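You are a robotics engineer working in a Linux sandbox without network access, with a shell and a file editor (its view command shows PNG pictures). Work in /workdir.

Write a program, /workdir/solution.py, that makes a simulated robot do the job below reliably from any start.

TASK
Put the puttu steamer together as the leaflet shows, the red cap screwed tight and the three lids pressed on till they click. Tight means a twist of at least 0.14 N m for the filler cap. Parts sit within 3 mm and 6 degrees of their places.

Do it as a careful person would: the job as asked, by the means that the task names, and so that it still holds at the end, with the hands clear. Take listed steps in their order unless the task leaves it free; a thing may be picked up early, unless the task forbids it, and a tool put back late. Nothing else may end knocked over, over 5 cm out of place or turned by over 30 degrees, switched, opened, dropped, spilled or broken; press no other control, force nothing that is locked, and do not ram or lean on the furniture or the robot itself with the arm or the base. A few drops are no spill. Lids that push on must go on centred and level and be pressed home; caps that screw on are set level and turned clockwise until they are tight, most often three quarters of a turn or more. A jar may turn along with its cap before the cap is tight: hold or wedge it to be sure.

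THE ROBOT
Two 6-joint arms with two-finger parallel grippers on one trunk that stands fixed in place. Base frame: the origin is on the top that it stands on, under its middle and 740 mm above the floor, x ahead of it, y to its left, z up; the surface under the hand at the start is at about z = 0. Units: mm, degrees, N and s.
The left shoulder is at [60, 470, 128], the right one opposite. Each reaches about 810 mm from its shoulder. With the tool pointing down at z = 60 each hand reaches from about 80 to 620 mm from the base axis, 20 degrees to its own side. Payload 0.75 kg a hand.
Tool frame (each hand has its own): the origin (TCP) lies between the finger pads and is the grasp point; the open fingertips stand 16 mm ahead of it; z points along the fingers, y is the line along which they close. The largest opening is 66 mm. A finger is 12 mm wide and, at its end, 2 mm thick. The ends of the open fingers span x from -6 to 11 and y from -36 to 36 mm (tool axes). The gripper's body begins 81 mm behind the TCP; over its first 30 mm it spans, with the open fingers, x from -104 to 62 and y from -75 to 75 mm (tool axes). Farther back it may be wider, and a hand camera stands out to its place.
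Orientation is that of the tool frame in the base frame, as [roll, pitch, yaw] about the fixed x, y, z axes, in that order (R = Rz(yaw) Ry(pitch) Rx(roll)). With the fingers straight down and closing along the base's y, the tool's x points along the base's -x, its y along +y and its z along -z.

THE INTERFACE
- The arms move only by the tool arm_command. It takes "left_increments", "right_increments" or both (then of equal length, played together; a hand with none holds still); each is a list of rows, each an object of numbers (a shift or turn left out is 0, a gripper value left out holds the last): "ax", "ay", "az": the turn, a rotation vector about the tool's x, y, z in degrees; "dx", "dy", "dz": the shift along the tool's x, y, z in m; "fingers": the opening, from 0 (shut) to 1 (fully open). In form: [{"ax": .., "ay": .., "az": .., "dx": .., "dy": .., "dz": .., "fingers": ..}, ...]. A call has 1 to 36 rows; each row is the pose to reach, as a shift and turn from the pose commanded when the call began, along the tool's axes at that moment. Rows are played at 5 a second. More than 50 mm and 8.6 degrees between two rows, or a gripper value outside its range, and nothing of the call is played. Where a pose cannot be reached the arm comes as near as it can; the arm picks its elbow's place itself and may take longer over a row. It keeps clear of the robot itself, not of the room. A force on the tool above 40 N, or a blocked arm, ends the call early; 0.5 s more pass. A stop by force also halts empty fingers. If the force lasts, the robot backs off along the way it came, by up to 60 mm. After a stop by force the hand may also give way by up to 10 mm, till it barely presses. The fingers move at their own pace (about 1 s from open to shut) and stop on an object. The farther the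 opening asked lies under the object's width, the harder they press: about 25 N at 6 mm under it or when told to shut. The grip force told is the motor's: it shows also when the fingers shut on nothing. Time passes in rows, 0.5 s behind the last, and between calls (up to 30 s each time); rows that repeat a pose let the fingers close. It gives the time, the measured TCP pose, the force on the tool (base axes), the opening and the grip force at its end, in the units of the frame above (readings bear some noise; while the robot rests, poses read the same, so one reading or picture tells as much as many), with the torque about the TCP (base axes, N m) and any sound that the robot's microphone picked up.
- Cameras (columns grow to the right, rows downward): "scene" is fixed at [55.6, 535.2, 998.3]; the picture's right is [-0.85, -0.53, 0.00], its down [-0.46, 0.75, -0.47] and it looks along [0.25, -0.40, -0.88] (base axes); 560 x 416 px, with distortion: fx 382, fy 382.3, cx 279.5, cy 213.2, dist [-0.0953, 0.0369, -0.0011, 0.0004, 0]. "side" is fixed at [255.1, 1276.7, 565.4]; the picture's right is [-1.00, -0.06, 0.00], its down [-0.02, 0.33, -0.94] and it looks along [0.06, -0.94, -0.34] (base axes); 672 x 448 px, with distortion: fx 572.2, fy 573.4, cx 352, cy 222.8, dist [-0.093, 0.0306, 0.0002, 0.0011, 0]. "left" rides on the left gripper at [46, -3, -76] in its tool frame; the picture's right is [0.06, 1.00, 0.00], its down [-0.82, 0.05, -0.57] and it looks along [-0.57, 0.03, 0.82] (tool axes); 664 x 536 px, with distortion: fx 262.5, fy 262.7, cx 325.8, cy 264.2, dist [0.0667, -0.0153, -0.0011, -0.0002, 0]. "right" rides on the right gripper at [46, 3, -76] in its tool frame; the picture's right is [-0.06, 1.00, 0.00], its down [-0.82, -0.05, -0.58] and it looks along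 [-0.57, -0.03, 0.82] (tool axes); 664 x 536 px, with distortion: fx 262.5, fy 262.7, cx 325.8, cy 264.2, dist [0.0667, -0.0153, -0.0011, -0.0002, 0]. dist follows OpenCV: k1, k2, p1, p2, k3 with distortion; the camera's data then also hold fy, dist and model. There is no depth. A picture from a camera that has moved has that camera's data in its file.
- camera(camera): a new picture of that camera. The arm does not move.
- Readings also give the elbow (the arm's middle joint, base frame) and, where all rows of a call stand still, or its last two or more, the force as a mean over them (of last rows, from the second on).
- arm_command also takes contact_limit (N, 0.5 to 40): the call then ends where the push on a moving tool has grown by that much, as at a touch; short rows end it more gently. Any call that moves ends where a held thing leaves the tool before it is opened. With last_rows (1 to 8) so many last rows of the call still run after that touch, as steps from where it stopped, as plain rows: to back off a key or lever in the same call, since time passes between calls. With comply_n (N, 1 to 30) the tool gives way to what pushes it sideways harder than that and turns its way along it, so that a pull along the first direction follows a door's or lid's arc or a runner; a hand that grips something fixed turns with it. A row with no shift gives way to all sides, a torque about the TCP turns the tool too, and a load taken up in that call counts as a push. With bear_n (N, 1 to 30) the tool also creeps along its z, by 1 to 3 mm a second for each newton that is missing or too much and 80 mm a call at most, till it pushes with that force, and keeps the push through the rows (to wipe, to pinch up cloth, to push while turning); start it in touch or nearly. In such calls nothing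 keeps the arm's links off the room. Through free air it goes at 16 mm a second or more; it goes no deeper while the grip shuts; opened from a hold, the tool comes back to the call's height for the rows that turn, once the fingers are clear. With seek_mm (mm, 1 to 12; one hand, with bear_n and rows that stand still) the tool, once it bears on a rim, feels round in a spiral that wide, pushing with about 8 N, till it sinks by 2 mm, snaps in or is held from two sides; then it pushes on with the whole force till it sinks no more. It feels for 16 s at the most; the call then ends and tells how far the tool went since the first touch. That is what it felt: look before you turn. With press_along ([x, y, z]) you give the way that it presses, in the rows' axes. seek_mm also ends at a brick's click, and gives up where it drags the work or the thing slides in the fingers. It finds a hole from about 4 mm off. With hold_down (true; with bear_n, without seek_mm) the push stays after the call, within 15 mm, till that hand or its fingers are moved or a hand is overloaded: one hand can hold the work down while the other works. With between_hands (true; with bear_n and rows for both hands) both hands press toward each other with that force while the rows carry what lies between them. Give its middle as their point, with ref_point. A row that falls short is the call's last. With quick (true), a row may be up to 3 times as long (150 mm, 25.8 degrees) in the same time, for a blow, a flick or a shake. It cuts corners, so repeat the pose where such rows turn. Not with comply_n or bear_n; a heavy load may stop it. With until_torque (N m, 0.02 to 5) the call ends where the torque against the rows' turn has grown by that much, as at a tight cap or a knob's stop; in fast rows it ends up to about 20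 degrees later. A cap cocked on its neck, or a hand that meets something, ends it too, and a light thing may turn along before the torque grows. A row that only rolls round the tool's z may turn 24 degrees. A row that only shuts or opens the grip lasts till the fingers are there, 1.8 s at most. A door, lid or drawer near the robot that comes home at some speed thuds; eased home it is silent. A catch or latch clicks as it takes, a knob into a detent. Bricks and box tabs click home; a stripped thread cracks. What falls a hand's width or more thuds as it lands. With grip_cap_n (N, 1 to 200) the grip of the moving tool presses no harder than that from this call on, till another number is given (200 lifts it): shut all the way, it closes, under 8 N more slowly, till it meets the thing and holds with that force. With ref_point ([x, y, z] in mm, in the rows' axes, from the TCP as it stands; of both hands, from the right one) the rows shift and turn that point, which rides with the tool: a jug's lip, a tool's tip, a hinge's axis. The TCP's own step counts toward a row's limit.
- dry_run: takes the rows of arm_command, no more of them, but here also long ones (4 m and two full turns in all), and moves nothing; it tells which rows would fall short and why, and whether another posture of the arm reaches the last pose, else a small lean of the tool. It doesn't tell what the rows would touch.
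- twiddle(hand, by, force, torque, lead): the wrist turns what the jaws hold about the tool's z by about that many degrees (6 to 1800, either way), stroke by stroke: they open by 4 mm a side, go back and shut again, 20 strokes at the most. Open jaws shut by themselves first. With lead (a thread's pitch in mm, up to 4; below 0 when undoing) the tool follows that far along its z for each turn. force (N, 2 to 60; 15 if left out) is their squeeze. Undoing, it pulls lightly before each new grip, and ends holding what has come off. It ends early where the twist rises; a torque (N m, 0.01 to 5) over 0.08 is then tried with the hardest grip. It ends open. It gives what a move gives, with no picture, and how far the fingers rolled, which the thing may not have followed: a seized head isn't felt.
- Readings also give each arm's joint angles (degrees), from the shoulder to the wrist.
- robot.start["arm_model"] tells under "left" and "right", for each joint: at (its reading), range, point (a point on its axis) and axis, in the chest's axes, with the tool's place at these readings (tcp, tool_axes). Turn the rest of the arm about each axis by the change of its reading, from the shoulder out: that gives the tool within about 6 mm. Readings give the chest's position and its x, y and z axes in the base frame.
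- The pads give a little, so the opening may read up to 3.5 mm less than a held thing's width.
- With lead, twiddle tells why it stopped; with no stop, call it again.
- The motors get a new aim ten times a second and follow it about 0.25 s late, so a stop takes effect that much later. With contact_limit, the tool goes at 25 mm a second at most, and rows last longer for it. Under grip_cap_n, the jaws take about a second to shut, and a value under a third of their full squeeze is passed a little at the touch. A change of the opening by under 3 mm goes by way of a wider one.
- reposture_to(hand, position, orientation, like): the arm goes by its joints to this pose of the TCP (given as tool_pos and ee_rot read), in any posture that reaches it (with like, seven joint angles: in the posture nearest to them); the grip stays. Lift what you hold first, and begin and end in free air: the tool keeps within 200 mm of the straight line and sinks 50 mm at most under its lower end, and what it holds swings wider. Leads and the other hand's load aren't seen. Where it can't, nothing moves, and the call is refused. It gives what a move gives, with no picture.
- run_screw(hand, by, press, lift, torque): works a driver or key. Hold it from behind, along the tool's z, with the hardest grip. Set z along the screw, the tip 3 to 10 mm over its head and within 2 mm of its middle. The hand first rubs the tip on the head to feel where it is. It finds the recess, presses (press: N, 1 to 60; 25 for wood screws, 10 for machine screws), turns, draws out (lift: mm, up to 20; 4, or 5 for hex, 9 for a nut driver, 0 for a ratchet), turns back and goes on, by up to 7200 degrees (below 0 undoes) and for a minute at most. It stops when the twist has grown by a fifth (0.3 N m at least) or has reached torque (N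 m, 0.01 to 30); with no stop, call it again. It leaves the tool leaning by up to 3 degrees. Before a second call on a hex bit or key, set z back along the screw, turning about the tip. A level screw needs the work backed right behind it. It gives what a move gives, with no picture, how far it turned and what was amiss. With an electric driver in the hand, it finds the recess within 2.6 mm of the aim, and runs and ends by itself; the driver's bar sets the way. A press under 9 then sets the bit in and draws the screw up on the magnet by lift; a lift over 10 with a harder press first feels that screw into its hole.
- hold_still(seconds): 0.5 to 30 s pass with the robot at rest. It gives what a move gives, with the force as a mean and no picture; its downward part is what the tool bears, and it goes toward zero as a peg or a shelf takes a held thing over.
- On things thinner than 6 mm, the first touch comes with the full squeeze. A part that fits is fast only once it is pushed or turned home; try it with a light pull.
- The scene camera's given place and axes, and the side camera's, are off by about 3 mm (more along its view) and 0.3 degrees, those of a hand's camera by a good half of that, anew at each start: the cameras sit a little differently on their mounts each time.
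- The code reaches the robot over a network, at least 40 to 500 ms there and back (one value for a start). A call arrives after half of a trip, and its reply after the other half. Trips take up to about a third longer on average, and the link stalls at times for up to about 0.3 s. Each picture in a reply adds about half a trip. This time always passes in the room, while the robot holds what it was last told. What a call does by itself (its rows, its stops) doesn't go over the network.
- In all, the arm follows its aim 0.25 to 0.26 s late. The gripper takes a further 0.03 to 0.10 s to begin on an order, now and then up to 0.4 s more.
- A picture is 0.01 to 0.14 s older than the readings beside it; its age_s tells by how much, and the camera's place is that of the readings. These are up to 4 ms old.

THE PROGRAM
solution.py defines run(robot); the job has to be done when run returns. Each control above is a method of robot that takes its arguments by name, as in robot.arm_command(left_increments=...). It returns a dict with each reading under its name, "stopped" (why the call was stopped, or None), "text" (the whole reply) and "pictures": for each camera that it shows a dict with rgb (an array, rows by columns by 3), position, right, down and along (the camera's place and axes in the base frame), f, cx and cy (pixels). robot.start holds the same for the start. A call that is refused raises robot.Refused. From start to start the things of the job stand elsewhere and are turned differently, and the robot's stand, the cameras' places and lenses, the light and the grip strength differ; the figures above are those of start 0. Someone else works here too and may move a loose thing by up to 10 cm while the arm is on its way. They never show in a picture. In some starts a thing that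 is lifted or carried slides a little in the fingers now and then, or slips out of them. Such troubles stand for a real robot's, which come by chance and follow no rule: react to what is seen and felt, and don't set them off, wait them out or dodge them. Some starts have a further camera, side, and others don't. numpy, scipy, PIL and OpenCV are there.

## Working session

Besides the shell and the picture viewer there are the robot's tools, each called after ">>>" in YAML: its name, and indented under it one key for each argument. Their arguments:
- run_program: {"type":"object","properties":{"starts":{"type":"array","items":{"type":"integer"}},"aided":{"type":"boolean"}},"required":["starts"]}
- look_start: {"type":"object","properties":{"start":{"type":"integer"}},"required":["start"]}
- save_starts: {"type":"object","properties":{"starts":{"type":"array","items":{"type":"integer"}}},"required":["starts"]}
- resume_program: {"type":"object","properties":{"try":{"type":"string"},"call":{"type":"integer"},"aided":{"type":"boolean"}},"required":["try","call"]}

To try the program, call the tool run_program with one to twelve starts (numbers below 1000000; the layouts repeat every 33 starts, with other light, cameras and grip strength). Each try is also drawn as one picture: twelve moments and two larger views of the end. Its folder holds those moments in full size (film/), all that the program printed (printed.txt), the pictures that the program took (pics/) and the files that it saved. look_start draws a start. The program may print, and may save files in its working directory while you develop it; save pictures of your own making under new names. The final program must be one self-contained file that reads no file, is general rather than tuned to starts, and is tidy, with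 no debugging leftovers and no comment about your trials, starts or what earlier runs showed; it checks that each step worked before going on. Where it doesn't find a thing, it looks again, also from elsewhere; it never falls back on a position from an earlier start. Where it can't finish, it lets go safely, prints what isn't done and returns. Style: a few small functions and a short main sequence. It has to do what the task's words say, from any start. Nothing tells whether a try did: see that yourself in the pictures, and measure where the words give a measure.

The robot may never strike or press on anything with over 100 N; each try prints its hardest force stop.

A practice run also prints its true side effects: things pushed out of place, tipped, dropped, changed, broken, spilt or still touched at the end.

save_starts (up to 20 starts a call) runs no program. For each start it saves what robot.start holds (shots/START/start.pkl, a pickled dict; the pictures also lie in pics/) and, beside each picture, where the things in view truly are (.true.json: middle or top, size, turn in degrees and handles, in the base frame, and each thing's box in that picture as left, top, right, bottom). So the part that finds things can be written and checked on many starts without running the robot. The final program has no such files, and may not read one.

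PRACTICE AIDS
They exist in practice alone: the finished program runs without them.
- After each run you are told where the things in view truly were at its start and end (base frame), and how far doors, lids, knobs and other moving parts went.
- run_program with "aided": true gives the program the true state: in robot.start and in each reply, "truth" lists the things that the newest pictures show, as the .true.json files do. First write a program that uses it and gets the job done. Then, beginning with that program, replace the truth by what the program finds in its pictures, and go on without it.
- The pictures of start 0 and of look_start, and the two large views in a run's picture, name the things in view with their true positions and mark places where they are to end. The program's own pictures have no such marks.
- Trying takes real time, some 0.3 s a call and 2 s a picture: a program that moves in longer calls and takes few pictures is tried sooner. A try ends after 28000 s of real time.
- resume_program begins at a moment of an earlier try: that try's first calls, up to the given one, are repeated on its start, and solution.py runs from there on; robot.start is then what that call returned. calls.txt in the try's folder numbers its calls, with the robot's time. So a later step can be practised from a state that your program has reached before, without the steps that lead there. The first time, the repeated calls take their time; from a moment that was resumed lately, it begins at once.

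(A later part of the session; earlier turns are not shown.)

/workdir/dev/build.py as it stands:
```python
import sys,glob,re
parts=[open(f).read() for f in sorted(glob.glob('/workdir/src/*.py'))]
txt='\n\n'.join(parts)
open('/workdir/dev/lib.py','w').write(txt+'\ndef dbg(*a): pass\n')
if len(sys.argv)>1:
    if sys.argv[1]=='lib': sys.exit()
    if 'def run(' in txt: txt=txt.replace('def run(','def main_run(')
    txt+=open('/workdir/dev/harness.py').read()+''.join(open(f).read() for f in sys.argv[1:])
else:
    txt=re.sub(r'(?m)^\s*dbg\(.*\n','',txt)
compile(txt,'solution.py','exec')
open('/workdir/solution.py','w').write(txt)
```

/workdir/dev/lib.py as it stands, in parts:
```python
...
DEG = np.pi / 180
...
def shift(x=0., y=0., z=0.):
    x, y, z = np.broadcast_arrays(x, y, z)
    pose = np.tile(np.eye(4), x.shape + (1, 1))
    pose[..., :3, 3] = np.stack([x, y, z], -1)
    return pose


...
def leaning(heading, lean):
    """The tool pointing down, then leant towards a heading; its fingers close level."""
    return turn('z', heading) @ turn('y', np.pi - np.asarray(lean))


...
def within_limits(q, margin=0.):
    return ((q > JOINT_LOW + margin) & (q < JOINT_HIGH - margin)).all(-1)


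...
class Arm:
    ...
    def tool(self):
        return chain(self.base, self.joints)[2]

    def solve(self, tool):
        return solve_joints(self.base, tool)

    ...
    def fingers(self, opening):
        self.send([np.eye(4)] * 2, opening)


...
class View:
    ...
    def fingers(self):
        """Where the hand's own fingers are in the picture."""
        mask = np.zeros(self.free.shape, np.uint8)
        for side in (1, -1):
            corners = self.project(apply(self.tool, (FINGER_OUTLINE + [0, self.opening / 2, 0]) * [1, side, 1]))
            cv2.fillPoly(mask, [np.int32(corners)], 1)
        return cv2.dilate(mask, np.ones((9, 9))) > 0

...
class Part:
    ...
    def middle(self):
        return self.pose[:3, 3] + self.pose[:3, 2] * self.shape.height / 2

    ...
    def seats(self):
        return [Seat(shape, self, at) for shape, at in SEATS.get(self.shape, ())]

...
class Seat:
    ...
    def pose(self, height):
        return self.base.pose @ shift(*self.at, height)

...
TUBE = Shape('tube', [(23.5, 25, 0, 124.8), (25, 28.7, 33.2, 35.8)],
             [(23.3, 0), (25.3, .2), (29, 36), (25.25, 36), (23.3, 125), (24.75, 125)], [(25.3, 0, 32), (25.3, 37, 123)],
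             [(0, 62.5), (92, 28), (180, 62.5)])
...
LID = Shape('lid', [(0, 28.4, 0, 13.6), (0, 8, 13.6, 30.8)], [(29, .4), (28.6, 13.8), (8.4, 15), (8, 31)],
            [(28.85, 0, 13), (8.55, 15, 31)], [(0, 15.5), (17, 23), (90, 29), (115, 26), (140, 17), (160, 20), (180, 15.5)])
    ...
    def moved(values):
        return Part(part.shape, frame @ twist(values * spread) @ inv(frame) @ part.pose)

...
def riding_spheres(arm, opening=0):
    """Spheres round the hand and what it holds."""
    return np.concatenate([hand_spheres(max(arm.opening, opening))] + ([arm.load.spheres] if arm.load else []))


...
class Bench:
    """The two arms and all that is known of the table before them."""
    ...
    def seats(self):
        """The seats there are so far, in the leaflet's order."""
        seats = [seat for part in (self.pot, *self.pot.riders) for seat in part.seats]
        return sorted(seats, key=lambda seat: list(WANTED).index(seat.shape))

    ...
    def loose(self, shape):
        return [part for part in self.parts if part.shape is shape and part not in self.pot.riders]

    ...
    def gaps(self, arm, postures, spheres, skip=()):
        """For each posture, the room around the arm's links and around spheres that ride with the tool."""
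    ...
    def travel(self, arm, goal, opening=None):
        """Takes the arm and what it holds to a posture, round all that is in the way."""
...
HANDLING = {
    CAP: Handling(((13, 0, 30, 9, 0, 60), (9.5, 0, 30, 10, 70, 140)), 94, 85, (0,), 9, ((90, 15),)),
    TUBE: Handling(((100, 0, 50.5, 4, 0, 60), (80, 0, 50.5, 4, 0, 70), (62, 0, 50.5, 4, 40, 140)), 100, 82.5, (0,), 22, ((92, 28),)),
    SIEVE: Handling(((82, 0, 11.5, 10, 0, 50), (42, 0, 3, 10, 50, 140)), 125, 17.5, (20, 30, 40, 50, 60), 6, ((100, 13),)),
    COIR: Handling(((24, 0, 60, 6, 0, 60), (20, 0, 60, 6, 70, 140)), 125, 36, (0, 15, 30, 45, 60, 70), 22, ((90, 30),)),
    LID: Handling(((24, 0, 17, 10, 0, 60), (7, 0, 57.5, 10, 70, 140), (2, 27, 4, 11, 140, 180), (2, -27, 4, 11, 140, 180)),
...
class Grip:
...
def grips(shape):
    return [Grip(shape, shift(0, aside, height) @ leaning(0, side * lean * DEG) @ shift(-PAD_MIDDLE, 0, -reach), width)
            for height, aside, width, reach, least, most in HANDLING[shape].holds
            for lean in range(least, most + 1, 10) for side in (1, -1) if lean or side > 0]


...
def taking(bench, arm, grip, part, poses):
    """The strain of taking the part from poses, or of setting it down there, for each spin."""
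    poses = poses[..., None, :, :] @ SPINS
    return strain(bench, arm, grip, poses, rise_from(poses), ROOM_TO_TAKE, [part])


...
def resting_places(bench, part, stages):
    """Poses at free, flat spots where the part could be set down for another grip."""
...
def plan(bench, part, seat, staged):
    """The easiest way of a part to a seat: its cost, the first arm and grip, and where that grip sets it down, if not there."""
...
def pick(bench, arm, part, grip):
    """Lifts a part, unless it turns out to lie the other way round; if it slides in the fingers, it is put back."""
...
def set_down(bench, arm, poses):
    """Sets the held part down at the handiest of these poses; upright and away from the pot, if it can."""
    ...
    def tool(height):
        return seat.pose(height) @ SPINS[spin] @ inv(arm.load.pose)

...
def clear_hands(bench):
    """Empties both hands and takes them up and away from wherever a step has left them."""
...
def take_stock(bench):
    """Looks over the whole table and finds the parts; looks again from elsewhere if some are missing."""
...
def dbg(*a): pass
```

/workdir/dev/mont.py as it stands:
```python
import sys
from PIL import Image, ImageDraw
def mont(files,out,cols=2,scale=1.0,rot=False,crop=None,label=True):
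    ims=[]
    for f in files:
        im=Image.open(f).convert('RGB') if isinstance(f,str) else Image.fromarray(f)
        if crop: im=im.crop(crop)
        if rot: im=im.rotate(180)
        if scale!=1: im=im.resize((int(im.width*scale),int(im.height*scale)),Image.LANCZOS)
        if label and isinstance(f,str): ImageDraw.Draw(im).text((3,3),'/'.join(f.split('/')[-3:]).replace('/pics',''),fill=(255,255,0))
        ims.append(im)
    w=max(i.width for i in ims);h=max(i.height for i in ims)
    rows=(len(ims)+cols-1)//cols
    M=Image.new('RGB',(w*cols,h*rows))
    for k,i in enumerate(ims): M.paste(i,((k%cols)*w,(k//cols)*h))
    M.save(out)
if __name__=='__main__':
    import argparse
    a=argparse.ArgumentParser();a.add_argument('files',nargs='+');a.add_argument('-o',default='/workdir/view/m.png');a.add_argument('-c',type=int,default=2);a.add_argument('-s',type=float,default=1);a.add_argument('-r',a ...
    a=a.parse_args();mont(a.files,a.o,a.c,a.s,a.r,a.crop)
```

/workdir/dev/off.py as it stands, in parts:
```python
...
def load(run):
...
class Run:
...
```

```bash
cd /workdir; ls dev runs | head -150 | tr '\n' ' '; cat dev/t10.py
```

```text
dev: a1.py a2.py a3.py an1.py an2.py an3.py an4.py an5.py an6.py build.py cal1.py cal2.py cal3.py cal4.py cal5.py cal6.py drop.py drop2.py dry_pts.pkl e1.py e2.py e3.py e4.py e5.py e6.py e_survey.py ed.py ent.py fing.pkl fr2.pkl fr2.py fr3.pkl fr3.py fr4.py fric.py geo.py harness.py kin.py lib.py mont.py none.py off.py opt_survey.py prof.py replay.py sfm.py sfm_005_start1.pkl sfm_005_start19.pkl sfm_005_start8.pkl shove3.py show.py st.py sv.py t1.py t10.py t2.py t3.py t4.py t5.py t6.py t7.py t8.py t9.py t_all.py t_ba.py t_ba2.py t_cal.py t_col.py t_dry.py t_dry2.py t_dry3.py t_dry4.py t_eval.py t_find.py t_fing.py t_fing2.py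 t_fit.py t_hough.py t_leaf.py t_map.py t_mv.py t_occ.py t_plan.py t_pot.py t_room.py t_shove.py tab.py tr.py x0_005_start1.pkl x0_005_start19.pkl x0_005_start8.pkl x1_005_start1.pkl x1_005_start19.pkl x1_005_start8.pkl  runs: 003_start2 004_start0 005_start1 005_start19 005_start8 006_start2 006_start3 006_start5 006_start7 007_start3 007_start4 008_start3 008_start4 009_start0 009_start2 009_start3 009_start4 010_start1 010_start10 010_start32 011_start0 011_start1 011_start2 011_start8 012_start11 012_start12 012_start13 012_start14 012_start15 012_start16 012_start17 012_start18 012_start5 012_start6 012_start7 012_start9 013_start0 013_start12 013_start14 013_start17 013_start6 013_start8 014_start14 014_start5 015_start14 015_start19 015_start20 015_start21 015_start22 015_start23 015_start24 015_start25 015_start26 from off import *
lib.dbg=lambda *a:None
def take(b,p,w=None): return min([taking(b,a,gr,p,p.pose).min() for a in b.arms[1:] for gr in grips(p.shape) if abs(gr.lean)<p.tilt+75*DEG and(w is None or (gr.width==4)==w)]+[np.inf])
lib.plan=lambda b,p,s,st:(take(b,p,False),)
class Done(Exception): pass
def tr(*a): raise Done
b=state('021_start113',937);b.travel=tr;b.parts=[p for p in b.parts if p not in b.loose(LID)]
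for rad,ang in ((120,75),(128,40),(136,60))[int(sys.argv[1])::2]:
    line=[]
    for yaw in range(0,360,30):
        p=LID.resting(np.array([60+rad*np.cos(ang*DEG),-470+rad*np.sin(ang*DEG),0]),(140,17),(yaw+ang)*DEG);b.parts.append(p)
        c,w=take(b,p,False),take(b,p,True);s=''
        if c>500:
            try: shove(b,p,None,c)
            except Done: s='S'
        line.append('%.0f/%.0f%s'%(c,w,s));b.parts.remove(p)
    print(rad,' '.join(line),flush=True)
```

```bash
cd /workdir && grep '==' runs/021_start113/dbg.txt | cut -c1-200 | head -80
```

```text
46 104s == stock [] []
46 104s == cap [ 179.6 -276.8   10.7] 0.02 right 20.00 22.31 2.80 False
48 138s == TROUBLE the cap is not where it was 
89 244s == stock [] []
89 244s == cap [ 186.6 -360.8   10.7] 0.03 right 20.00 22.31 5.10 False
117 305s == stroke left 0.00 64
135 352s == stroke left 0.00 64
151 396s == stroke left 0.00 64
167 445s == stroke left 0.00 64
198 501s == shove tube@[ 95.6 335.3  27.3] t92 39.16 [35.   0.6  0. ]
206 524s == pushed tube@[138.1 336.1  29.5] t91 [42.5  0.8  2.2]
206 524s == tube [322.5 257.7  75. ] 0.83 left 10.00 84.37 0.17 False
219 554s == DROP tube@[337.8 189.6 116.9] t85
221 557s == TROUBLE a part has slipped from the fingers 
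270 683s == stock [] [('cap', np.True_)]
270 683s == tube [554.  655.5  27.6] 91.66 left 50.00 66.49 4.53 False
297 748s == tube [138.  337.   28.8] 90.62 left 100.00 63.77 11.20 tube@[351. 319.  40.] t92
318 797s == tube [356.4 314.2  42. ] 92.49 left 50.00 104.49 3.81 False
346 847s == tube [357.4 194.1  35.5] 99.34 left 0.00 104.00 inf False
346 847s == shove tube@[357.4 194.1  35.5] t99 17.71 [-79.7   6.6   0. ]
354 888s == tube [279.  175.3  31.3] 91.32 left 40.00 104.67 3.48 False
367 917s == TROUBLE the tube has shifted in the fingers 
416 1041s == stock [] [('cap', np.True_), ('tube', np.True_), ('tube', np.True_)]
416 1041s == tube [277.4 170.8  26.7] 92.43 left 50.00 104.49 4.24 False
426 1071s == TROUBLE the tube has shifted in the fingers 
472 1186s == stock [] [('cap', np.True_), ('tube', np.True_), ('tube', np.True_)]
472 1186s == tube [239.2 179.   28.4] 90.27 left 60.00 104.17 5.55 False
488 1228s == TROUBLE the pot is not where it was 
540 1353s == stock [] [('cap', np.True_), ('tube', np.True_), ('tube', np.True_)]
540 1353s == tube [118.5 190.9  62.1] 0.50 left 0.00 104.00 0.02 False
568 1407s == sieve [190.8 -66.7  44. ] 0.57 left 10.00 92.28 1.29 False
602 1464s == sieve [ 177.  -192.1   46.5] 0.60 left 40.00 91.27 3.96 False
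631 1515s == sieve [512.2   4.6  45.6] 0.63 right 30.00 91.91 3.10 False
660 1570s == coir grip [176.8  76.5  19.1] 0.08 right 20.00 30.49 1.10 False
689 1623s == coir grip [408.7 511.5  29.8] 21.81 left 20.00 30.49 1.44 False
721 1686s == coir grip [277.  454.   31.9] 0.12 left 0.00 30.00 0.87 False
734 1714s == DROP coir grip@[427.5 276.6 101.9] t94
736 1717s == TROUBLE a part has slipped from the fingers 
784 1841s == stock [] [('cap', np.True_), ('tube', np.True_), ('tube', np.True_), ('tube', np.True_), ('sieve', True), ('sieve', True), ('sieve', True), ('coir grip', True), ('coir grip', True)]
784 1841s == shove coir grip@[413.8 204.5  31. ] t25 23.32 [55.   1.3  0. ]
791 1869s == pushed coir grip@[460.7 185.4  25.9] t14 [ 47.  -19.2  -5.1]
791 1869s == coir grip [460.7 185.4  25.9] 13.70 left 10.00 30.34 0.74 False
821 1924s == lid [ 483.7 -297.1   29.5] 2.20 right 40.00 33.27 2.83 False
834 1957s == DROP lid@[ 213.  -323.3   66.1] t86
836 1960s == TROUBLE a part has slipped from the fingers 
879 2062s == stock [] [('cap', np.True_), ('tube', np.True_), ('tube', np.True_), ('tube', np.True_), ('sieve', True), ('sieve', True), ('sieve', True), ('coir grip', True), ('coir grip', True), ('coi
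879 2062s == shove lid@[ 387.6 -290.3   28.8] t0 18.42 [ 15.1 -31.6   0. ]
886 2091s == pushed lid@[ 399.5 -313.6   29.2] t0 [ 11.9 -23.4   0.4]
886 2091s == lid [ 399.5 -313.6   29.2] 0.01 right 50.00 32.34 4.26 False
911 2138s == lid [ 375.1 -418.1   17.8] 1.49 right 50.00 32.34 4.34 False
937 2189s == lid [  94.6 -365.8   17. ] 135.36 left 0.00 34.00 inf False
937 2189s == shove lid@[  94.6 -365.8   17. ] t135 inf None
937 2189s == TROUBLE no lid can be brought to its place 
978 2298s == stock [] [('cap', np.True_), ('tube', True), ('tube', True), ('tube', np.True_), ('sieve', True), ('sieve', True), ('sieve', True), ('coir grip', True), ('coir grip', True), ('coir grip',
978 2298s == lid [  90.7 -362.8   16.7] 134.53 left 0.00 34.00 inf False
978 2298s == shove lid@[  90.7 -362.8   16.7] t135 inf None
978 2298s == TROUBLE no lid can be brought to its place 
1018 2406s == stock [] [('cap', np.True_), ('tube', True), ('tube', True), ('tube', np.True_), ('sieve', True), ('sieve', True), ('sieve', True), ('coir grip', True), ('coir grip', True), ('coir grip'
1018 2406s == lid [  96.5 -359.4   21.5] 134.84 left 0.00 34.00 inf False
1018 2406s == shove lid@[  96.5 -359.4   21.5] t135 inf None
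1018 2406s == TROUBLE no lid can be brought to its place 
1058 2513s == stock [] [('cap', np.True_), ('tube', True), ('tube', True), ('tube', np.True_), ('sieve', True), ('sieve', True), ('sieve', True), ('coir grip', True), ('coir grip', True), ('coir grip'
1058 2513s == lid [  96.7 -354.4   17.9] 140.31 left 0.00 34.00 inf False
1058 2513s == shove lid@[  96.7 -354.4   17.9] t140 inf None
1058 2513s == TROUBLE no lid can be brought to its place 
```

```bash
cd /workdir && awk '$1>=346 && $1<=490' runs/021_start113/dbg.txt | grep -v -E ' (guess|spot) ' | awk '!( ($1==416||$1==472) && /locate/)' | cut -c1-190 | head -90
```

```text
346 847s locate v346 tube@[399.7  58.8 145.2] t1 0.79 [-1.2  3.3 -1.   0.7  0.6  0. ]
346 847s result [-1.2 -1.2 82.5] 0.63 0.79
346 847s == tube [357.4 194.1  35.5] 99.34 left 0.00 104.00 inf False
346 847s == shove tube@[357.4 194.1  35.5] t99 17.71 [-79.7   6.6   0. ]
354 888s locate v354 tube@[279.  175.3  31.3] t91 0.63 [  1.3 -25.4  -4.2  -2.1   7.8  -8.4]
354 888s == tube [279.  175.3  31.3] 91.32 left 40.00 104.67 3.48 False
359 904s locate v359 tube@[277.5 173.8  29.1] t92 0.79 [-1.5 -1.6 -2.2  0.1 -0.3 -0. ]
361 907s locate v361 tube@[277.6 173.7  28.9] t92 0.79 [ 0.  -0.1 -0.2 -0.  -0.   0. ]
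361 907s locate v361 tube@[277.6 173.7  28.9] t92 0.79 [-0. -0.  0.  0. -0. -0.]
361 907s locate v361 tube@[277.2 173.7  29.5] t88 0.65 [-0.4 -0.   0.6 -0.   0.1 -0. ]
362 908s lined [  0.7   0.6 -51.2  -0.1   0.    0.1]
363 911s at grip [-0.1  0.3  0.1 -0.1  0.1 -0.1]
364 913s at grip [-0.1 -0.1  0.6 -0.2  0.1 -0.1]
365 915s shut 49.60 29.20 [-1.3  1.   5.3]
367 917s held v367 tube@[273.5 175.4  70.3] t91 0.23 [-3.1  0.  -1.7  0.  -0.3 -0. ]
367 917s == TROUBLE the tube has shifted in the fingers 
373 933s opened [-0.1 -1.3  0.9  0.4 -0.  -0.4] [-0.5 -0.1  2.2]
416 1041s == stock [] [('cap', np.True_), ('tube', np.True_), ('tube', np.True_)]
416 1041s == tube [277.4 170.8  26.7] 92.43 left 50.00 104.49 4.24 False
418 1057s locate v418 tube@[276.6 170.7  29.9] t92 0.88 [-0.8 -0.2  3.3 -0.1 -0.1  0.7]
420 1060s locate v420 tube@[276.4 170.7  30. ] t92 0.86 [-0.2 -0.   0.1 -0.   0.1 -0.1]
420 1060s locate v420 tube@[276.4 170.7  30. ] t92 0.86 [ 0.  0. -0. -0.  0. -0.]
420 1060s locate v420 tube@[276.1 170.6  30. ] t88 0.62 [-0.3 -0.   0.  -0.1  0.3 -0.1]
421 1062s lined [ -1.2  -0.6 -50.5  -0.   -0.    0.2]
422 1064s at grip [-0.4 -0.5  1.5  0.   0.1 -0. ]
423 1067s at grip [-0.4 -0.8  2.  -0.1  0.2 -0.1]
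424 1068s shut 49.60 28.80 [-0.7  1.8  1.9]
426 1071s held v426 tube@[276.2 171.3  68.9] t91 0.37 [-1.   2.2  1.6 -0.6 -1.   0.8]
426 1071s == TROUBLE the tube has shifted in the fingers 
430 1081s EVENT stopped in row 10 (left hand): the held thing left the tool; the commanded pose is now the measured one
472 1186s == stock [] [('cap', np.True_), ('tube', np.True_), ('tube', np.True_)]
472 1186s == tube [239.2 179.   28.4] 90.27 left 60.00 104.17 5.55 False
475 1203s locate v475 tube@[238.3 179.   29.7] t92 0.83 [-0.9  0.   1.4 -0.8 -1.7  0.6]
477 1205s locate v477 tube@[238.1 178.9  30. ] t92 0.87 [-0.2 -0.1  0.3 -0.1 -0.3  0. ]
477 1205s locate v477 tube@[238.1 178.9  30. ] t92 0.88 [-0. -0.  0. -0.  0.  0.]
477 1205s locate v477 tube@[237.8 178.9  30.7] t87 0.66 [-0.3  0.   0.7 -0.1 -0.3 -0.1]
479 1209s lined [  0.8   0.3 -49.5  -0.3   0.1   0.1]
480 1212s at grip [-0.9 -0.1  0.4 -0.2 -0.   0.1]
481 1214s at grip [-0.5 -0.2 -0.4  0.2  0.   0.2]
482 1215s shut 50.40 29.00 [-0.5  3.6  0.2]
484 1218s held v484 tube@[238.2 179.7  73.8] t93 0.85 [ 0.6  0.1  0.6 -0.   0.5  0.1]
484 1218s fitting 4.79 0 33
488 1228s held v488 tube@[326.4  96.1 183.3] t1 0.89 [ 0.3  0.3 -0.5  0.1 -0.5 -0.2]
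488 1228s locate v488 pot@[351.6  52.   50. ] t0 0.00 [ 0.   0.   0.   0.1 -0.   0. ]
488 1228s == TROUBLE the pot is not where it was 
```

```bash
cd /workdir && cat > dev/pinch.py <<'EOF'

# ---- dev only: topples lids, then stands them up again beginning with a pinch of the wall
import random as _rnd
_R=_rnd.Random()
def experiment(robot):
    global grips
    bench=Bench(robot);take_stock(bench);_R.seed(int(abs(bench.arms[0].errors[0])*1e9))
    seat=Part(TUBE,bench.pot.seats[1].pose(82.5)).seats[2]
    for part in bench.loose(LID)[:2]:
        try:
            o=[(taking(bench,a,g,part,part.pose).min()-g.lean*3,a,g) for a in bench.arms for g in grips(LID) if g.width==17]
            _,arm,grip=min(o,key=lambda x:x[0]);pick(bench,arm,part,grip);c=[]
            for _ in range(4000):
                t=shift(_R.uniform(170,400),np.sign(arm.shoulder[1])*_R.uniform(100,400),_R.uniform(50,130))@leaning(_R.uniform(0,7),_R.choice([-1,1])*_R.uniform(40,100)*DEG)
                q=arm.solve(t);p=Part(part.shape,t@arm.load.pose)
                if within_limits(q,10*DEG) and p.tilt>95*DEG and bench.gaps(arm,q[None],riding_spheres(arm)).min()>12: c.append((p.middle[2]-p.tilt/DEG,q))
            bench.travel(arm,min(c,key=lambda x:x[0])[1]);dbg('== DROP',Part(part.shape,arm.tool@arm.load.pose))
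            arm.fingers(arm.load.width+7);arm.fingers(0)
        except Exception as e: dbg('== TROUBLE',repr(e));clear_hands(bench)
    take_stock(bench);real=grips;pinched=set()
    for _ in range(8):
        lids=[p for p in bench.loose(LID) if p.tilt>45*DEG]
        if not lids: break
        part=lids[0]
        try:
            dbg('== free choice',*[(round(c,1),a.side,round(g.lean/DEG),g.width) for c,a,g,_ in [plan(bench,part,seat,True)]])
            cost,arm,grip,rest=plan(bench,part,seat,True)
            if part not in pinched and len(pinched)<3:
                pinched.add(part)
                o=[(taking(bench,a,g,part,part.pose).min(),a,g) for a in bench.arms for g in grips(LID) if g.width==4]
                cost,arm,grip=min(o,key=lambda x:x[0]);rest=None
            dbg('== lid',part,arm.side,grip.lean/DEG,grip.width,cost,rest is not None and Part(LID,rest))
            pick(bench,arm,part,grip)
            if arm.load: set_down(bench,arm,resting_places(bench,part,HANDLING[LID].stages) if rest is None else rest[None])
            dbg('== now',part)
        except Exception as e:
            dbg('== TROUBLE',repr(e));clear_hands(bench);take_stock(bench)
    clear_hands(bench)
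EOF
python3 dev/build.py dev/pinch.py
```

```text
(no output)
```

>>> run_program:
  starts: [118,119,120,121]
  aided: true

```text
start 118: the program ran to its end; ended at 1064 s after 377 calls; force stops 0; side effects: none; picture: runs/022_start118/film.png
truly, at the start (base frame, mm): puttu steamer middle [372.0, -45.0, 50.0], turned -90.0 degrees; puttu tube middle [508.0, 253.0, 75.0], turned 39.0 degrees; stemmed sieve middle [192.0, -317.0, 44.0], turned 40.0 degrees; coir grip middle [197.0, 280.0, 27.0], turned -61.0 degrees; puttu tube middle [234.0, 369.0, 75.0], turned -163.0 degrees; stemmed sieve middle [269.0, -417.0, 56.0], turned -176.0 degrees; coir grip middle [351.0, 387.0, 32.0], turned 145.0 degrees; puttu tube middle [358.0, 257.0, 75.0], turned -39.0 degrees; stemmed sieve middle [337.0, -414.0, 56.0], turned -21.0 degrees; coir grip middle [172.0, 79.0, 20.0], turned -138.0 degrees; filler cap middle [515.0, -297.0, 22.0], turned -98.0 degrees; vented lid middle [199.0, -235.0, 23.0], turned -65.0 degrees; vented lid middle [439.0, -337.0, 28.0], turned 167.0 degrees; vented lid middle [221.0, -147.0, 16.0], turned 90.0 degrees; tube board middle [373.0, 264.0, 6.0], turned -90.0 degrees; sieve board middle [372.0, -345.0, 6.0], turned -90.0 degrees
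truly, at the end (base frame, mm): puttu steamer middle [372.0, -45.0, 50.0], turned -90.0 degrees; puttu tube middle [508.0, 253.0, 75.0], turned 39.0 degrees; stemmed sieve middle [192.0, -317.0, 44.0], turned 40.0 degrees; coir grip middle [197.0, 280.0, 27.0], turned -61.0 degrees; puttu tube middle [234.0, 369.0, 75.0], turned -163.0 degrees; stemmed sieve middle [269.0, -417.0, 56.0], turned -176.0 degrees; coir grip middle [351.0, 387.0, 32.0], turned 145.0 degrees; puttu tube middle [358.0, 257.0, 75.0], turned -39.0 degrees; stemmed sieve middle [337.0, -414.0, 56.0], turned -21.0 degrees; coir grip middle [172.0, 79.0, 20.0], turned -138.0 degrees; filler cap middle [515.0, -297.0, 22.0], turned -98.0 degrees; vented lid middle [285.0, -244.0, 28.0], turned 122.0 degrees; vented lid middle [439.0, -337.0, 28.0], turned 167.0 degrees; vented lid middle [117.0, 202.0, 16.0], turned 175.0 degrees; sieve board middle [372.0, -345.0, 6.0], turned -90.0 degrees; tube board middle [373.0, 264.0, 6.0], turned -90.0 degrees

start 119: the program ran to its end; ended at 978 s after 356 calls; force stops 0; side effects: none; picture: runs/022_start119/film.png
truly, at the start (base frame, mm): puttu steamer middle [372.0, 5.0, 50.0], turned -90.0 degrees; puttu tube middle [461.0, 245.0, 75.0], turned -177.0 degrees; stemmed sieve middle [322.0, -328.0, 56.0], turned 3.0 degrees; coir grip middle [447.0, 497.0, 20.0], turned 61.0 degrees; puttu tube middle [325.0, 344.0, 75.0], turned -171.0 degrees; stemmed sieve middle [395.0, -393.0, 56.0], turned -172.0 degrees; coir grip middle [171.0, 140.0, 20.0], turned -54.0 degrees; puttu tube middle [58.0, 282.0, 28.0], turned -98.0 degrees; stemmed sieve middle [445.0, -171.0, 56.0], turned -57.0 degrees; coir grip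 middle [185.0, 45.0, 20.0], turned -109.0 degrees; filler cap middle [418.0, -326.0, 22.0], turned 31.0 degrees; vented lid middle [486.0, -463.0, 22.0], turned 88.0 degrees; vented lid middle [186.0, -273.0, 16.0], turned -10.0 degrees; vented lid middle [320.0, -204.0, 28.0], turned 21.0 degrees; tube board middle [359.0, 299.0, 6.0], turned -89.0 degrees; sieve board middle [372.0, -295.0, 6.0], turned -90.0 degrees
truly, at the end (base frame, mm): puttu steamer middle [372.0, 5.0, 50.0], turned -90.0 degrees; puttu tube middle [461.0, 245.0, 75.0], turned -177.0 degrees; stemmed sieve middle [323.0, -329.0, 56.0], turned 7.0 degrees; coir grip middle [447.0, 497.0, 20.0], turned 61.0 degrees; puttu tube middle [326.0, 344.0, 75.0], turned -171.0 degrees; stemmed sieve middle [395.0, -393.0, 56.0], turned -173.0 degrees; coir grip middle [171.0, 140.0, 20.0], turned -54.0 degrees; puttu tube middle [58.0, 282.0, 28.0], turned -98.0 degrees; stemmed sieve middle [445.0, -171.0, 56.0], turned -58.0 degrees; coir grip middle [185.0, 45.0, 20.0], turned -109.0 degrees; filler cap middle [418.0, -326.0, 22.0], turned 31.0 degrees; vented lid middle [486.0, -463.0, 22.0], turned 88.0 degrees; vented lid middle [279.0, -204.0, 28.0], turned -37.0 degrees; vented lid middle [117.0, -139.0, 16.0], turned -43.0 degrees; tube board middle [359.0, 299.0, 6.0], turned -89.0 degrees; sieve board middle [372.0, -295.0, 6.0], turned -90.0 degrees

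start 120: the program ran to its end; ended at 952 s after 344 calls; force stops 0; side effects: none; picture: runs/022_start120/film.png
truly, at the start (base frame, mm): puttu steamer middle [352.0, -35.0, 50.0], turned -89.0 degrees; puttu tube middle [498.0, 395.0, 75.0], turned 154.0 degrees; stemmed sieve middle [352.0, -454.0, 56.0], turned 75.0 degrees; coir grip middle [337.0, 357.0, 32.0], turned -178.0 degrees; puttu tube middle [490.0, 276.0, 75.0], turned -105.0 degrees; stemmed sieve middle [445.0, -298.0, 56.0], turned -115.0 degrees; coir grip middle [226.0, 319.0, 32.0], turned -6.0 degrees; puttu tube middle [408.0, 156.0, 75.0], turned -165.0 degrees; stemmed sieve middle [393.0, -530.0, 44.0], turned 104.0 degrees; coir grip middle [184.0, 149.0, 27.0], turned -56.0 degrees; filler cap middle [181.0, -126.0, 10.0], turned -166.0 degrees; vented lid middle [173.0, -48.0, 16.0], turned 55.0 degrees; vented lid middle [255.0, -414.0, 28.0], turned -98.0 degrees; vented lid middle [188.0, -305.0, 23.0], turned 98.0 degrees; tube board middle [360.0, 279.0, 6.0], turned -92.0 degrees; steamer leaflet middle [647.0, -20.0, 133.0], turned -91.0 degrees
truly, at the end (base frame, mm): puttu steamer middle [358.0, -31.0, 50.0], turned -84.0 degrees; puttu tube middle [498.0, 395.0, 75.0], turned 154.0 degrees; stemmed sieve middle [352.0, -454.0, 56.0], turned 75.0 degrees; coir grip middle [337.0, 357.0, 32.0], turned -178.0 degrees; puttu tube middle [490.0, 276.0, 75.0], turned -105.0 degrees; stemmed sieve middle [445.0, -298.0, 56.0], turned -115.0 degrees; coir grip middle [226.0, 316.0, 32.0], turned -8.0 degrees; puttu tube middle [408.0, 156.0, 75.0], turned -165.0 degrees; stemmed sieve middle [393.0, -530.0, 44.0], turned 104.0 degrees;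 coir grip middle [184.0, 149.0, 27.0], turned -56.0 degrees; filler cap middle [181.0, -126.0, 10.0], turned -166.0 degrees; vented lid middle [277.0, -236.0, 28.0], turned -15.0 degrees; vented lid middle [255.0, -414.0, 28.0], turned -98.0 degrees; vented lid middle [117.0, -204.0, 16.0], turned 179.0 degrees; sieve board middle [360.0, -351.0, 6.0], turned -95.0 degrees; tube board middle [360.0, 279.0, 6.0], turned -92.0 degrees

start 121: the program ran to its end; ended at 877 s after 325 calls; force stops 0; side effects: none; picture: runs/022_start121/film.png
truly, at the start (base frame, mm): puttu steamer middle [238.0, 49.0, 50.0], turned -177.0 degrees; puttu tube middle [90.0, 241.0, 27.0], turned 95.0 degrees; stemmed sieve middle [193.0, -308.0, 44.0], turned 3.0 degrees; coir grip middle [392.0, 318.0, 32.0], turned 65.0 degrees; puttu tube middle [403.0, 457.0, 75.0], turned 131.0 degrees; stemmed sieve middle [449.0, -116.0, 56.0], turned -150.0 degrees; coir grip middle [420.0, 220.0, 32.0], turned 140.0 degrees; puttu tube middle [285.0, 534.0, 63.0], turned 162.0 degrees; stemmed sieve middle [272.0, -185.0, 56.0], turned 144.0 degrees; coir grip middle [231.0, 342.0, 32.0], turned -114.0 degrees; filler cap middle [514.0, -255.0, 22.0], turned 23.0 degrees; vented lid middle [168.0, -138.0, 16.0], turned -132.0 degrees; vented lid middle [541.0, -375.0, 23.0], turned 135.0 degrees; vented lid middle [390.0, -399.0, 25.0], turned -71.0 degrees; tube board middle [372.0, 355.0, 6.0], turned -90.0 degrees; sieve board middle [372.0, -245.0, 6.0], turned -90.0 degrees
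truly, at the end (base frame, mm): puttu steamer middle [238.0, 49.0, 50.0], turned -177.0 degrees; puttu tube middle [90.0, 241.0, 27.0], turned 95.0 degrees; stemmed sieve middle [193.0, -308.0, 44.0], turned 3.0 degrees; coir grip middle [392.0, 318.0, 32.0], turned 65.0 degrees; puttu tube middle [403.0, 457.0, 75.0], turned 131.0 degrees; stemmed sieve middle [449.0, -116.0, 56.0], turned -150.0 degrees; coir grip middle [420.0, 220.0, 32.0], turned 140.0 degrees; puttu tube middle [285.0, 534.0, 63.0], turned 162.0 degrees; stemmed sieve middle [272.0, -185.0, 56.0], turned 144.0 degrees; coir grip middle [228.0, 343.0, 32.0], turned -114.0 degrees; filler cap middle [514.0, -255.0, 22.0], turned 23.0 degrees; vented lid middle [311.0, -336.0, 28.0], turned -69.0 degrees; vented lid middle [541.0, -375.0, 23.0], turned 135.0 degrees; vented lid middle [376.0, -233.0, 28.0], turned 147.0 degrees; tube board middle [372.0, 355.0, 6.0], turned -90.0 degrees; sieve board middle [372.0, -245.0, 6.0], turned -90.0 degrees
```

```bash
cd /workdir; for s in 118 119 120 121; do echo "-- $s"; grep -E '==|EVENT' runs/022_start$s/dbg.txt | cut -c1-170; done
```

```text
-- 118
42 94s == stock [] []
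55 153s == DROP lid@[ 238.4 -304.2   56.8] t117
57 155s == TROUBLE Trouble('a part has slipped from the fingers')
76 201s == DROP lid@[ 288.1 -257.6   57.5] t118
78 204s == TROUBLE Trouble('a part has slipped from the fingers')
125 311s == stock [] []
125 311s == free choice (np.float64(6.4), 'right', 90, 57.5)
125 311s == lid lid@[ 287.  -258.    30.8] t140 right -140.00 4 0.11 False
145 378s == now lid@[ 122.9 -183.5   19.5] t142
145 378s == free choice (np.float64(6.7), 'right', 100, 57.5)
145 378s == lid lid@[ 235.4 -308.2   31.1] t143 right -150.00 4 0.14 False
166 450s == now lid@[120.2 197.6  20.7] t141
166 450s == free choice (np.float64(6.8), 'right', 100, 57.5)
166 450s == lid lid@[ 122.9 -183.5   19.5] t142 right 100.00 57.50 6.76 lid@[ 288. -248.   41.] t35
177 505s EVENT stopped in row 8 (right hand): the held thing left the tool; the commanded pose is now the measured one
177 505s == TROUBLE Trouble('a part has slipped from the fingers')
224 613s == stock [] []
224 613s == free choice (np.float64(7.4), 'left', 100, 57.5)
224 613s == lid lid@[120.  200.3  17. ] t138 left -140.00 4 0.07 False
243 679s == now lid@[116.6 188.7  18.7] t141
243 679s == free choice (np.float64(6.8), 'right', 100, 57.5)
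243 679s == lid lid@[ 113.1 -180.    18.4] t141 right 100.00 57.50 6.78 lid@[ 288. -248.   41.] t35
264 749s == TROUBLE Trouble('the lid did not stay where it was put')
310 854s == stock [] []
310 854s == free choice (np.float64(8.9), 'left', -80, 57.5)
310 854s == lid lid@[115.  186.6  16. ] t139 left -80.00 57.50 8.94 lid@[120. 193.  29.] t35
330 924s == TROUBLE Trouble('the lid did not stay where it was put')
375 1031s == stock [] []
-- 119
7 15s EVENT left hand out of reach, approached as far as the arm can: row 11 (row 11: the arm would meet the other arm; short by 19.0 mm and 2.0 degrees)
42 92s == stock [] []
54 146s == DROP lid@[ 176.8 -174.7   45.7] t98
56 149s == TROUBLE Trouble('a part has slipped from the fingers')
75 192s == DROP lid@[ 158.7 -224.2   50.8] t110
77 195s == TROUBLE Trouble('a part has slipped from the fingers')
124 302s == stock [] []
124 302s == free choice (np.float64(8.8), 'right', 100, 57.5)
124 302s == lid lid@[ 169.9 -217.6   16.2] t141 right 140.00 4 0.02 False
144 365s == now lid@[142.4 -57.2  18.9] t141
144 365s == free choice (np.float64(9.9), 'right', 100, 57.5)
144 365s == lid lid@[ 191.1 -176.8   16.7] t141 right -140.00 4 0.00 False
166 430s == now lid@[ 126.4 -183.7   18.6] t141
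166 430s == free choice (np.float64(10.0), 'left', -140, 57.5)
166 430s == lid lid@[142.4 -57.2  18.9] t141 left -140.00 57.50 10.00 lid@[456. 361.  29.] t140
189 506s == now lid@[455.8 361.8  29.3] t140
189 506s == free choice (np.float64(8.1), 'right', 100, 57.5)
189 506s == lid lid@[ 126.4 -183.7   18.6] t141 right 100.00 57.50 8.11 lid@[ 288. -206.   41.] t35
213 582s == TROUBLE Trouble('the lid did not stay where it was put')
259 688s == stock [] []
259 688s == free choice (np.float64(6.7), 'left', 90, 57.5)
259 688s == lid lid@[456.2 362.4  30.8] t139 left 140.00 4 0.10 False
282 762s == now lid@[139.7 -60.   17.1] t142
282 762s == free choice (np.float64(9.3), 'right', -80, 57.5)
282 762s == lid lid@[139.7 -60.   17.1] t142 right -80.00 57.50 9.33 lid@[ 120. -143.   29.] t35
308 854s == TROUBLE Trouble('the lid did not stay where it was put')
354 960s == stock [] []
-- 120
42 94s == stock [] []
56 155s == DROP lid@[232.9 365.5  86.1] t96
58 158s == TROUBLE Trouble('a part has slipped from the fingers')
75 199s == DROP lid@[ 156.5 -266.8   53.9] t108
77 202s == TROUBLE Trouble('a part has slipped from the fingers')
124 307s == stock [] []
124 307s == free choice (np.float64(8.3), 'right', 100, 57.5)
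124 307s == lid lid@[ 177.  -234.6   15.8] t142 right -150.00 4 0.03 False
145 374s == now lid@[ 348.5 -329.    30.7] t142
145 374s == free choice (np.float64(8.3), 'left', 100, 57.5)
145 374s == lid lid@[256.  360.   30.6] t142 left -150.00 4 0.08 False
166 442s == now lid@[288.4 214.   30.4] t141
166 442s == free choice (np.float64(9.8), 'right', -140, 4)
166 442s == lid lid@[ 348.5 -329.    30.7] t142 right -140.00 4 9.78 lid@[ 351. -332.   29.] t140
187 511s == now lid@[ 350.5 -332.5   30.9] t142
187 511s == free choice (np.float64(10.1), 'left', 100, 57.5)
187 511s == lid lid@[288.4 214.   30.4] t141 left 100.00 57.50 10.11 lid@[ 288. -248.   41.] t35
208 584s == TROUBLE Trouble('the lid did not stay where it was put')
255 693s == stock [] []
255 693s == free choice (np.float64(8.6), 'right', 100, 57.5)
255 693s == lid lid@[ 350.4 -331.3   29.9] t143 right -150.00 4 0.08 False
275 759s == now lid@[ 119.6 -207.    15.9] t141
275 759s == free choice (np.float64(9.0), 'right', 100, 57.5)
275 759s == lid lid@[ 119.6 -207.    15.9] t141 right 100.00 57.50 9.03 lid@[ 120. -206.   29.] t35
296 830s == TROUBLE Trouble('the lid did not stay where it was put')
342 936s == stock [] []
-- 121
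42 90s == stock [] []
55 148s == DROP lid@[299.  367.8  98.8] t96
57 150s == TROUBLE Trouble('a part has slipped from the fingers')
75 189s == DROP lid@[ 302.3 -362.6   54. ] t118
77 191s == TROUBLE Trouble('a part has slipped from the fingers')
126 307s == stock [] []
126 307s == free choice (np.float64(5.9), 'right', 90, 57.5)
126 307s == lid lid@[ 296.8 -354.8   31. ] t143 right 140.00 4 0.13 False
146 370s == now lid@[ 311.  -290.4   25.1] t148
146 370s == free choice (np.float64(9.5), 'left', -140, 4)
146 370s == lid lid@[283.1 314.6  29.9] t141 left -140.00 4 0.09 False
170 443s == now lid@[502.6 126.8  20.1] t141
170 443s == free choice (np.float64(8.7), 'right', 100, 57.5)
170 443s == lid lid@[ 311.  -290.4   25.1] t148 right 100.00 57.50 8.66 lid@[ 372. -227.   41.] t35
192 512s == TROUBLE Trouble('the lid did not stay where it was put')
233 607s == stock [] []
233 607s == free choice (np.float64(8.5), 'right', -80, 57.5)
233 607s == lid lid@[502.7 126.   18.9] t141 left -140.00 4 0.12 False
255 674s == now lid@[501.2 127.7  20.3] t141
255 674s == free choice (np.float64(8.5), 'right', -90, 57.5)
255 674s == lid lid@[501.2 127.7  20.3] t141 right -90.00 57.50 8.53 lid@[ 309. -332.   41.] t35
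276 744s == TROUBLE Trouble('the lid did not stay where it was put')
323 856s == stock [] []
```

```bash
cd /workdir/dev && cat > moved.py <<'EOF'
# moved.py run name : calls at which the truth of the named thing changes
import sys,pickle,numpy as np
L=[e for e in pickle.load(open('/workdir/runs/%s/log.pkl'%sys.argv[1],'rb')) if e[0]!='note']
last=None
for n,(name,k,r) in enumerate(L):
    for t in r.get('truth') or []:
        if t['name']==sys.argv[2]:
            p=np.r_[t['centre'],t['yaw']]
            if last is not None and np.abs(p-last[1]).max()>.8: print(last[0],'->',n,name,last[1].round(1),p.round(1))
            last=n,p
EOF
python3 moved.py 022_start120 'puttu steamer' | head; cat tr.py | head -30
```

```text
78 -> 79 arm_command [352. -35.  50. -89.] [357. -31.  50. -85.]
80 -> 81 arm_command [357. -31.  50. -85.] [358. -31.  50. -84.]
# tr.py run from to name...
from off import *
r=Run(sys.argv[1]);a,b=int(sys.argv[2]),int(sys.argv[3]);last=None
for i in range(a,min(b+1,len(r.calls))):
    n,k,x=r.calls[i]
    if n=='camera':
        print(i,'cam',[(t['name'].split()[-1],[int(c) for c in t['centre']],int(t['yaw']),t['tilt']) for t in x.get('truth') or [] if any(w in t['name'] for w in sys.argv[4:])])
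    else:
        s='left' if 'left_increments' in k or k.get('hand')=='left' else 'right'
        print(i,n[:7],s[0],len(k.get(s+'_increments',[])),{q:w for q,w in k.items() if 'incr' not in q and q not in('press_along','hand')},x[s+'_tool_pos'],x[s+'_ee_rot'],x[s+'_opening'],x[s+'_ft_force'],x[s+'_ft_torque'])
```

```bash
cd /workdir/dev && python3 tr.py 022_start120 74 84 steamer | cut -c1-200; awk '$1>=70 && $1<=84' ../runs/022_start120/dbg.txt | cut -c1-160; python3 - <<'EOF'
from off import *
r=Run('022_start120')
for i in (78,79,80,81):
    print(i,[(t['name'],t['centre'],t['tilt']) for t in r.calls[i][2].get('truth') or [] if 'lid' in t['name']], r.calls[i][2]['text'][-200:].replace('\n',' | ')[:0])
EOF
```

```text
74 cam [('steamer', [352, -35, 50], -89, 0)]
75 arm_com r 28 {} [170.2, -260.3, 59.5] [176.1, -54.9, -149.4] 16.4 [-1.9, -4.3, 0.9] [0.08, -0.04, -0.01]
76 arm_com r 2 {} [170.1, -260.1, 59.6] [176.1, -54.9, -149.3] 24.4 [-2.9, -3.8, 1.8] [0.07, -0.15, -0.06]
77 arm_com r 2 {} [170.2, -260.1, 59.6] [176.1, -54.9, -149.3] 0.0 [-1.3, -3.3, 0.9] [0.08, -0.04, -0.09]
78 arm_com r 2 {} [170.3, -260.1, 59.6] [176.1, -54.9, -149.3] 8.0 [-1.9, -3.3, 1.2] [0.05, -0.11, -0.12]
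79 arm_com r 10 {} [206.0, -242.7, 90.5] [176.4, -55.1, -149.4] 8.0 [-6.4, -6.0, 0.9] [0.07, -0.05, -0.19]
80 arm_com r 2 {} [206.2, -242.6, 90.5] [176.4, -55.1, -149.4] 65.7 [-4.6, -5.3, 0.1] [0.07, 0.01, -0.01]
81 arm_com r 15 {} [275.6, -466.3, 339.9] [178.1, -2.4, -178.2] 65.7 [0.7, 0.8, -4.4] [0.05, -0.07, -0.04]
82 arm_com l 2 {} [282.4, 472.3, 346.0] [178.6, 0.7, 176.4] 66.0 [0.6, 0.2, 1.2] [-0.02, -0.01, -0.05]
83 arm_com l 25 {} [243.8, 380.8, 323.2] [177.4, -28.6, -49.6] 66.0 [2.3, 0.8, 2.8] [0.07, 0.05, -0.07]
84 cam [('steamer', [358, -31, 50], -84, 0)]
70 184s at grip [-0.8 -0.3 -2.   0.3  0.6 -0.4]
71 186s at grip [-0.6 -1.3 -0.2  0.2 -0.1 -0.2]
72 188s shut 16.20 33.30 [2.4 0.2 0.7]
74 190s held v74 lid@[ 193.2 -302.4   68.4] t12 0.79 [ 2.   0.6  0.6 -0.1 -4.2  0.2]
75 199s == DROP lid@[ 156.5 -266.8   53.9] t108
77 202s == TROUBLE Trouble('a part has slipped from the fingers')
78 [('vented lid', [255.0, 360.0, 29.0], 142), ('vented lid', [255.0, -414.0, 28.0], 0), ('vented lid', [148.0, -261.0, 28.0], 95)] 
79 [('vented lid', [255.0, 360.0, 29.0], 142), ('vented lid', [255.0, -414.0, 28.0], 0), ('vented lid', [171.0, -235.0, 17.0], 142)] 
80 [('vented lid', [255.0, 360.0, 29.0], 142), ('vented lid', [255.0, -414.0, 28.0], 0), ('vented lid', [171.0, -235.0, 17.0], 142)] 
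81 [('vented lid', [255.0, 360.0, 29.0], 142), ('vented lid', [255.0, -414.0, 28.0], 0), ('vented lid', [171.0, -235.0, 17.0], 142)] 
```

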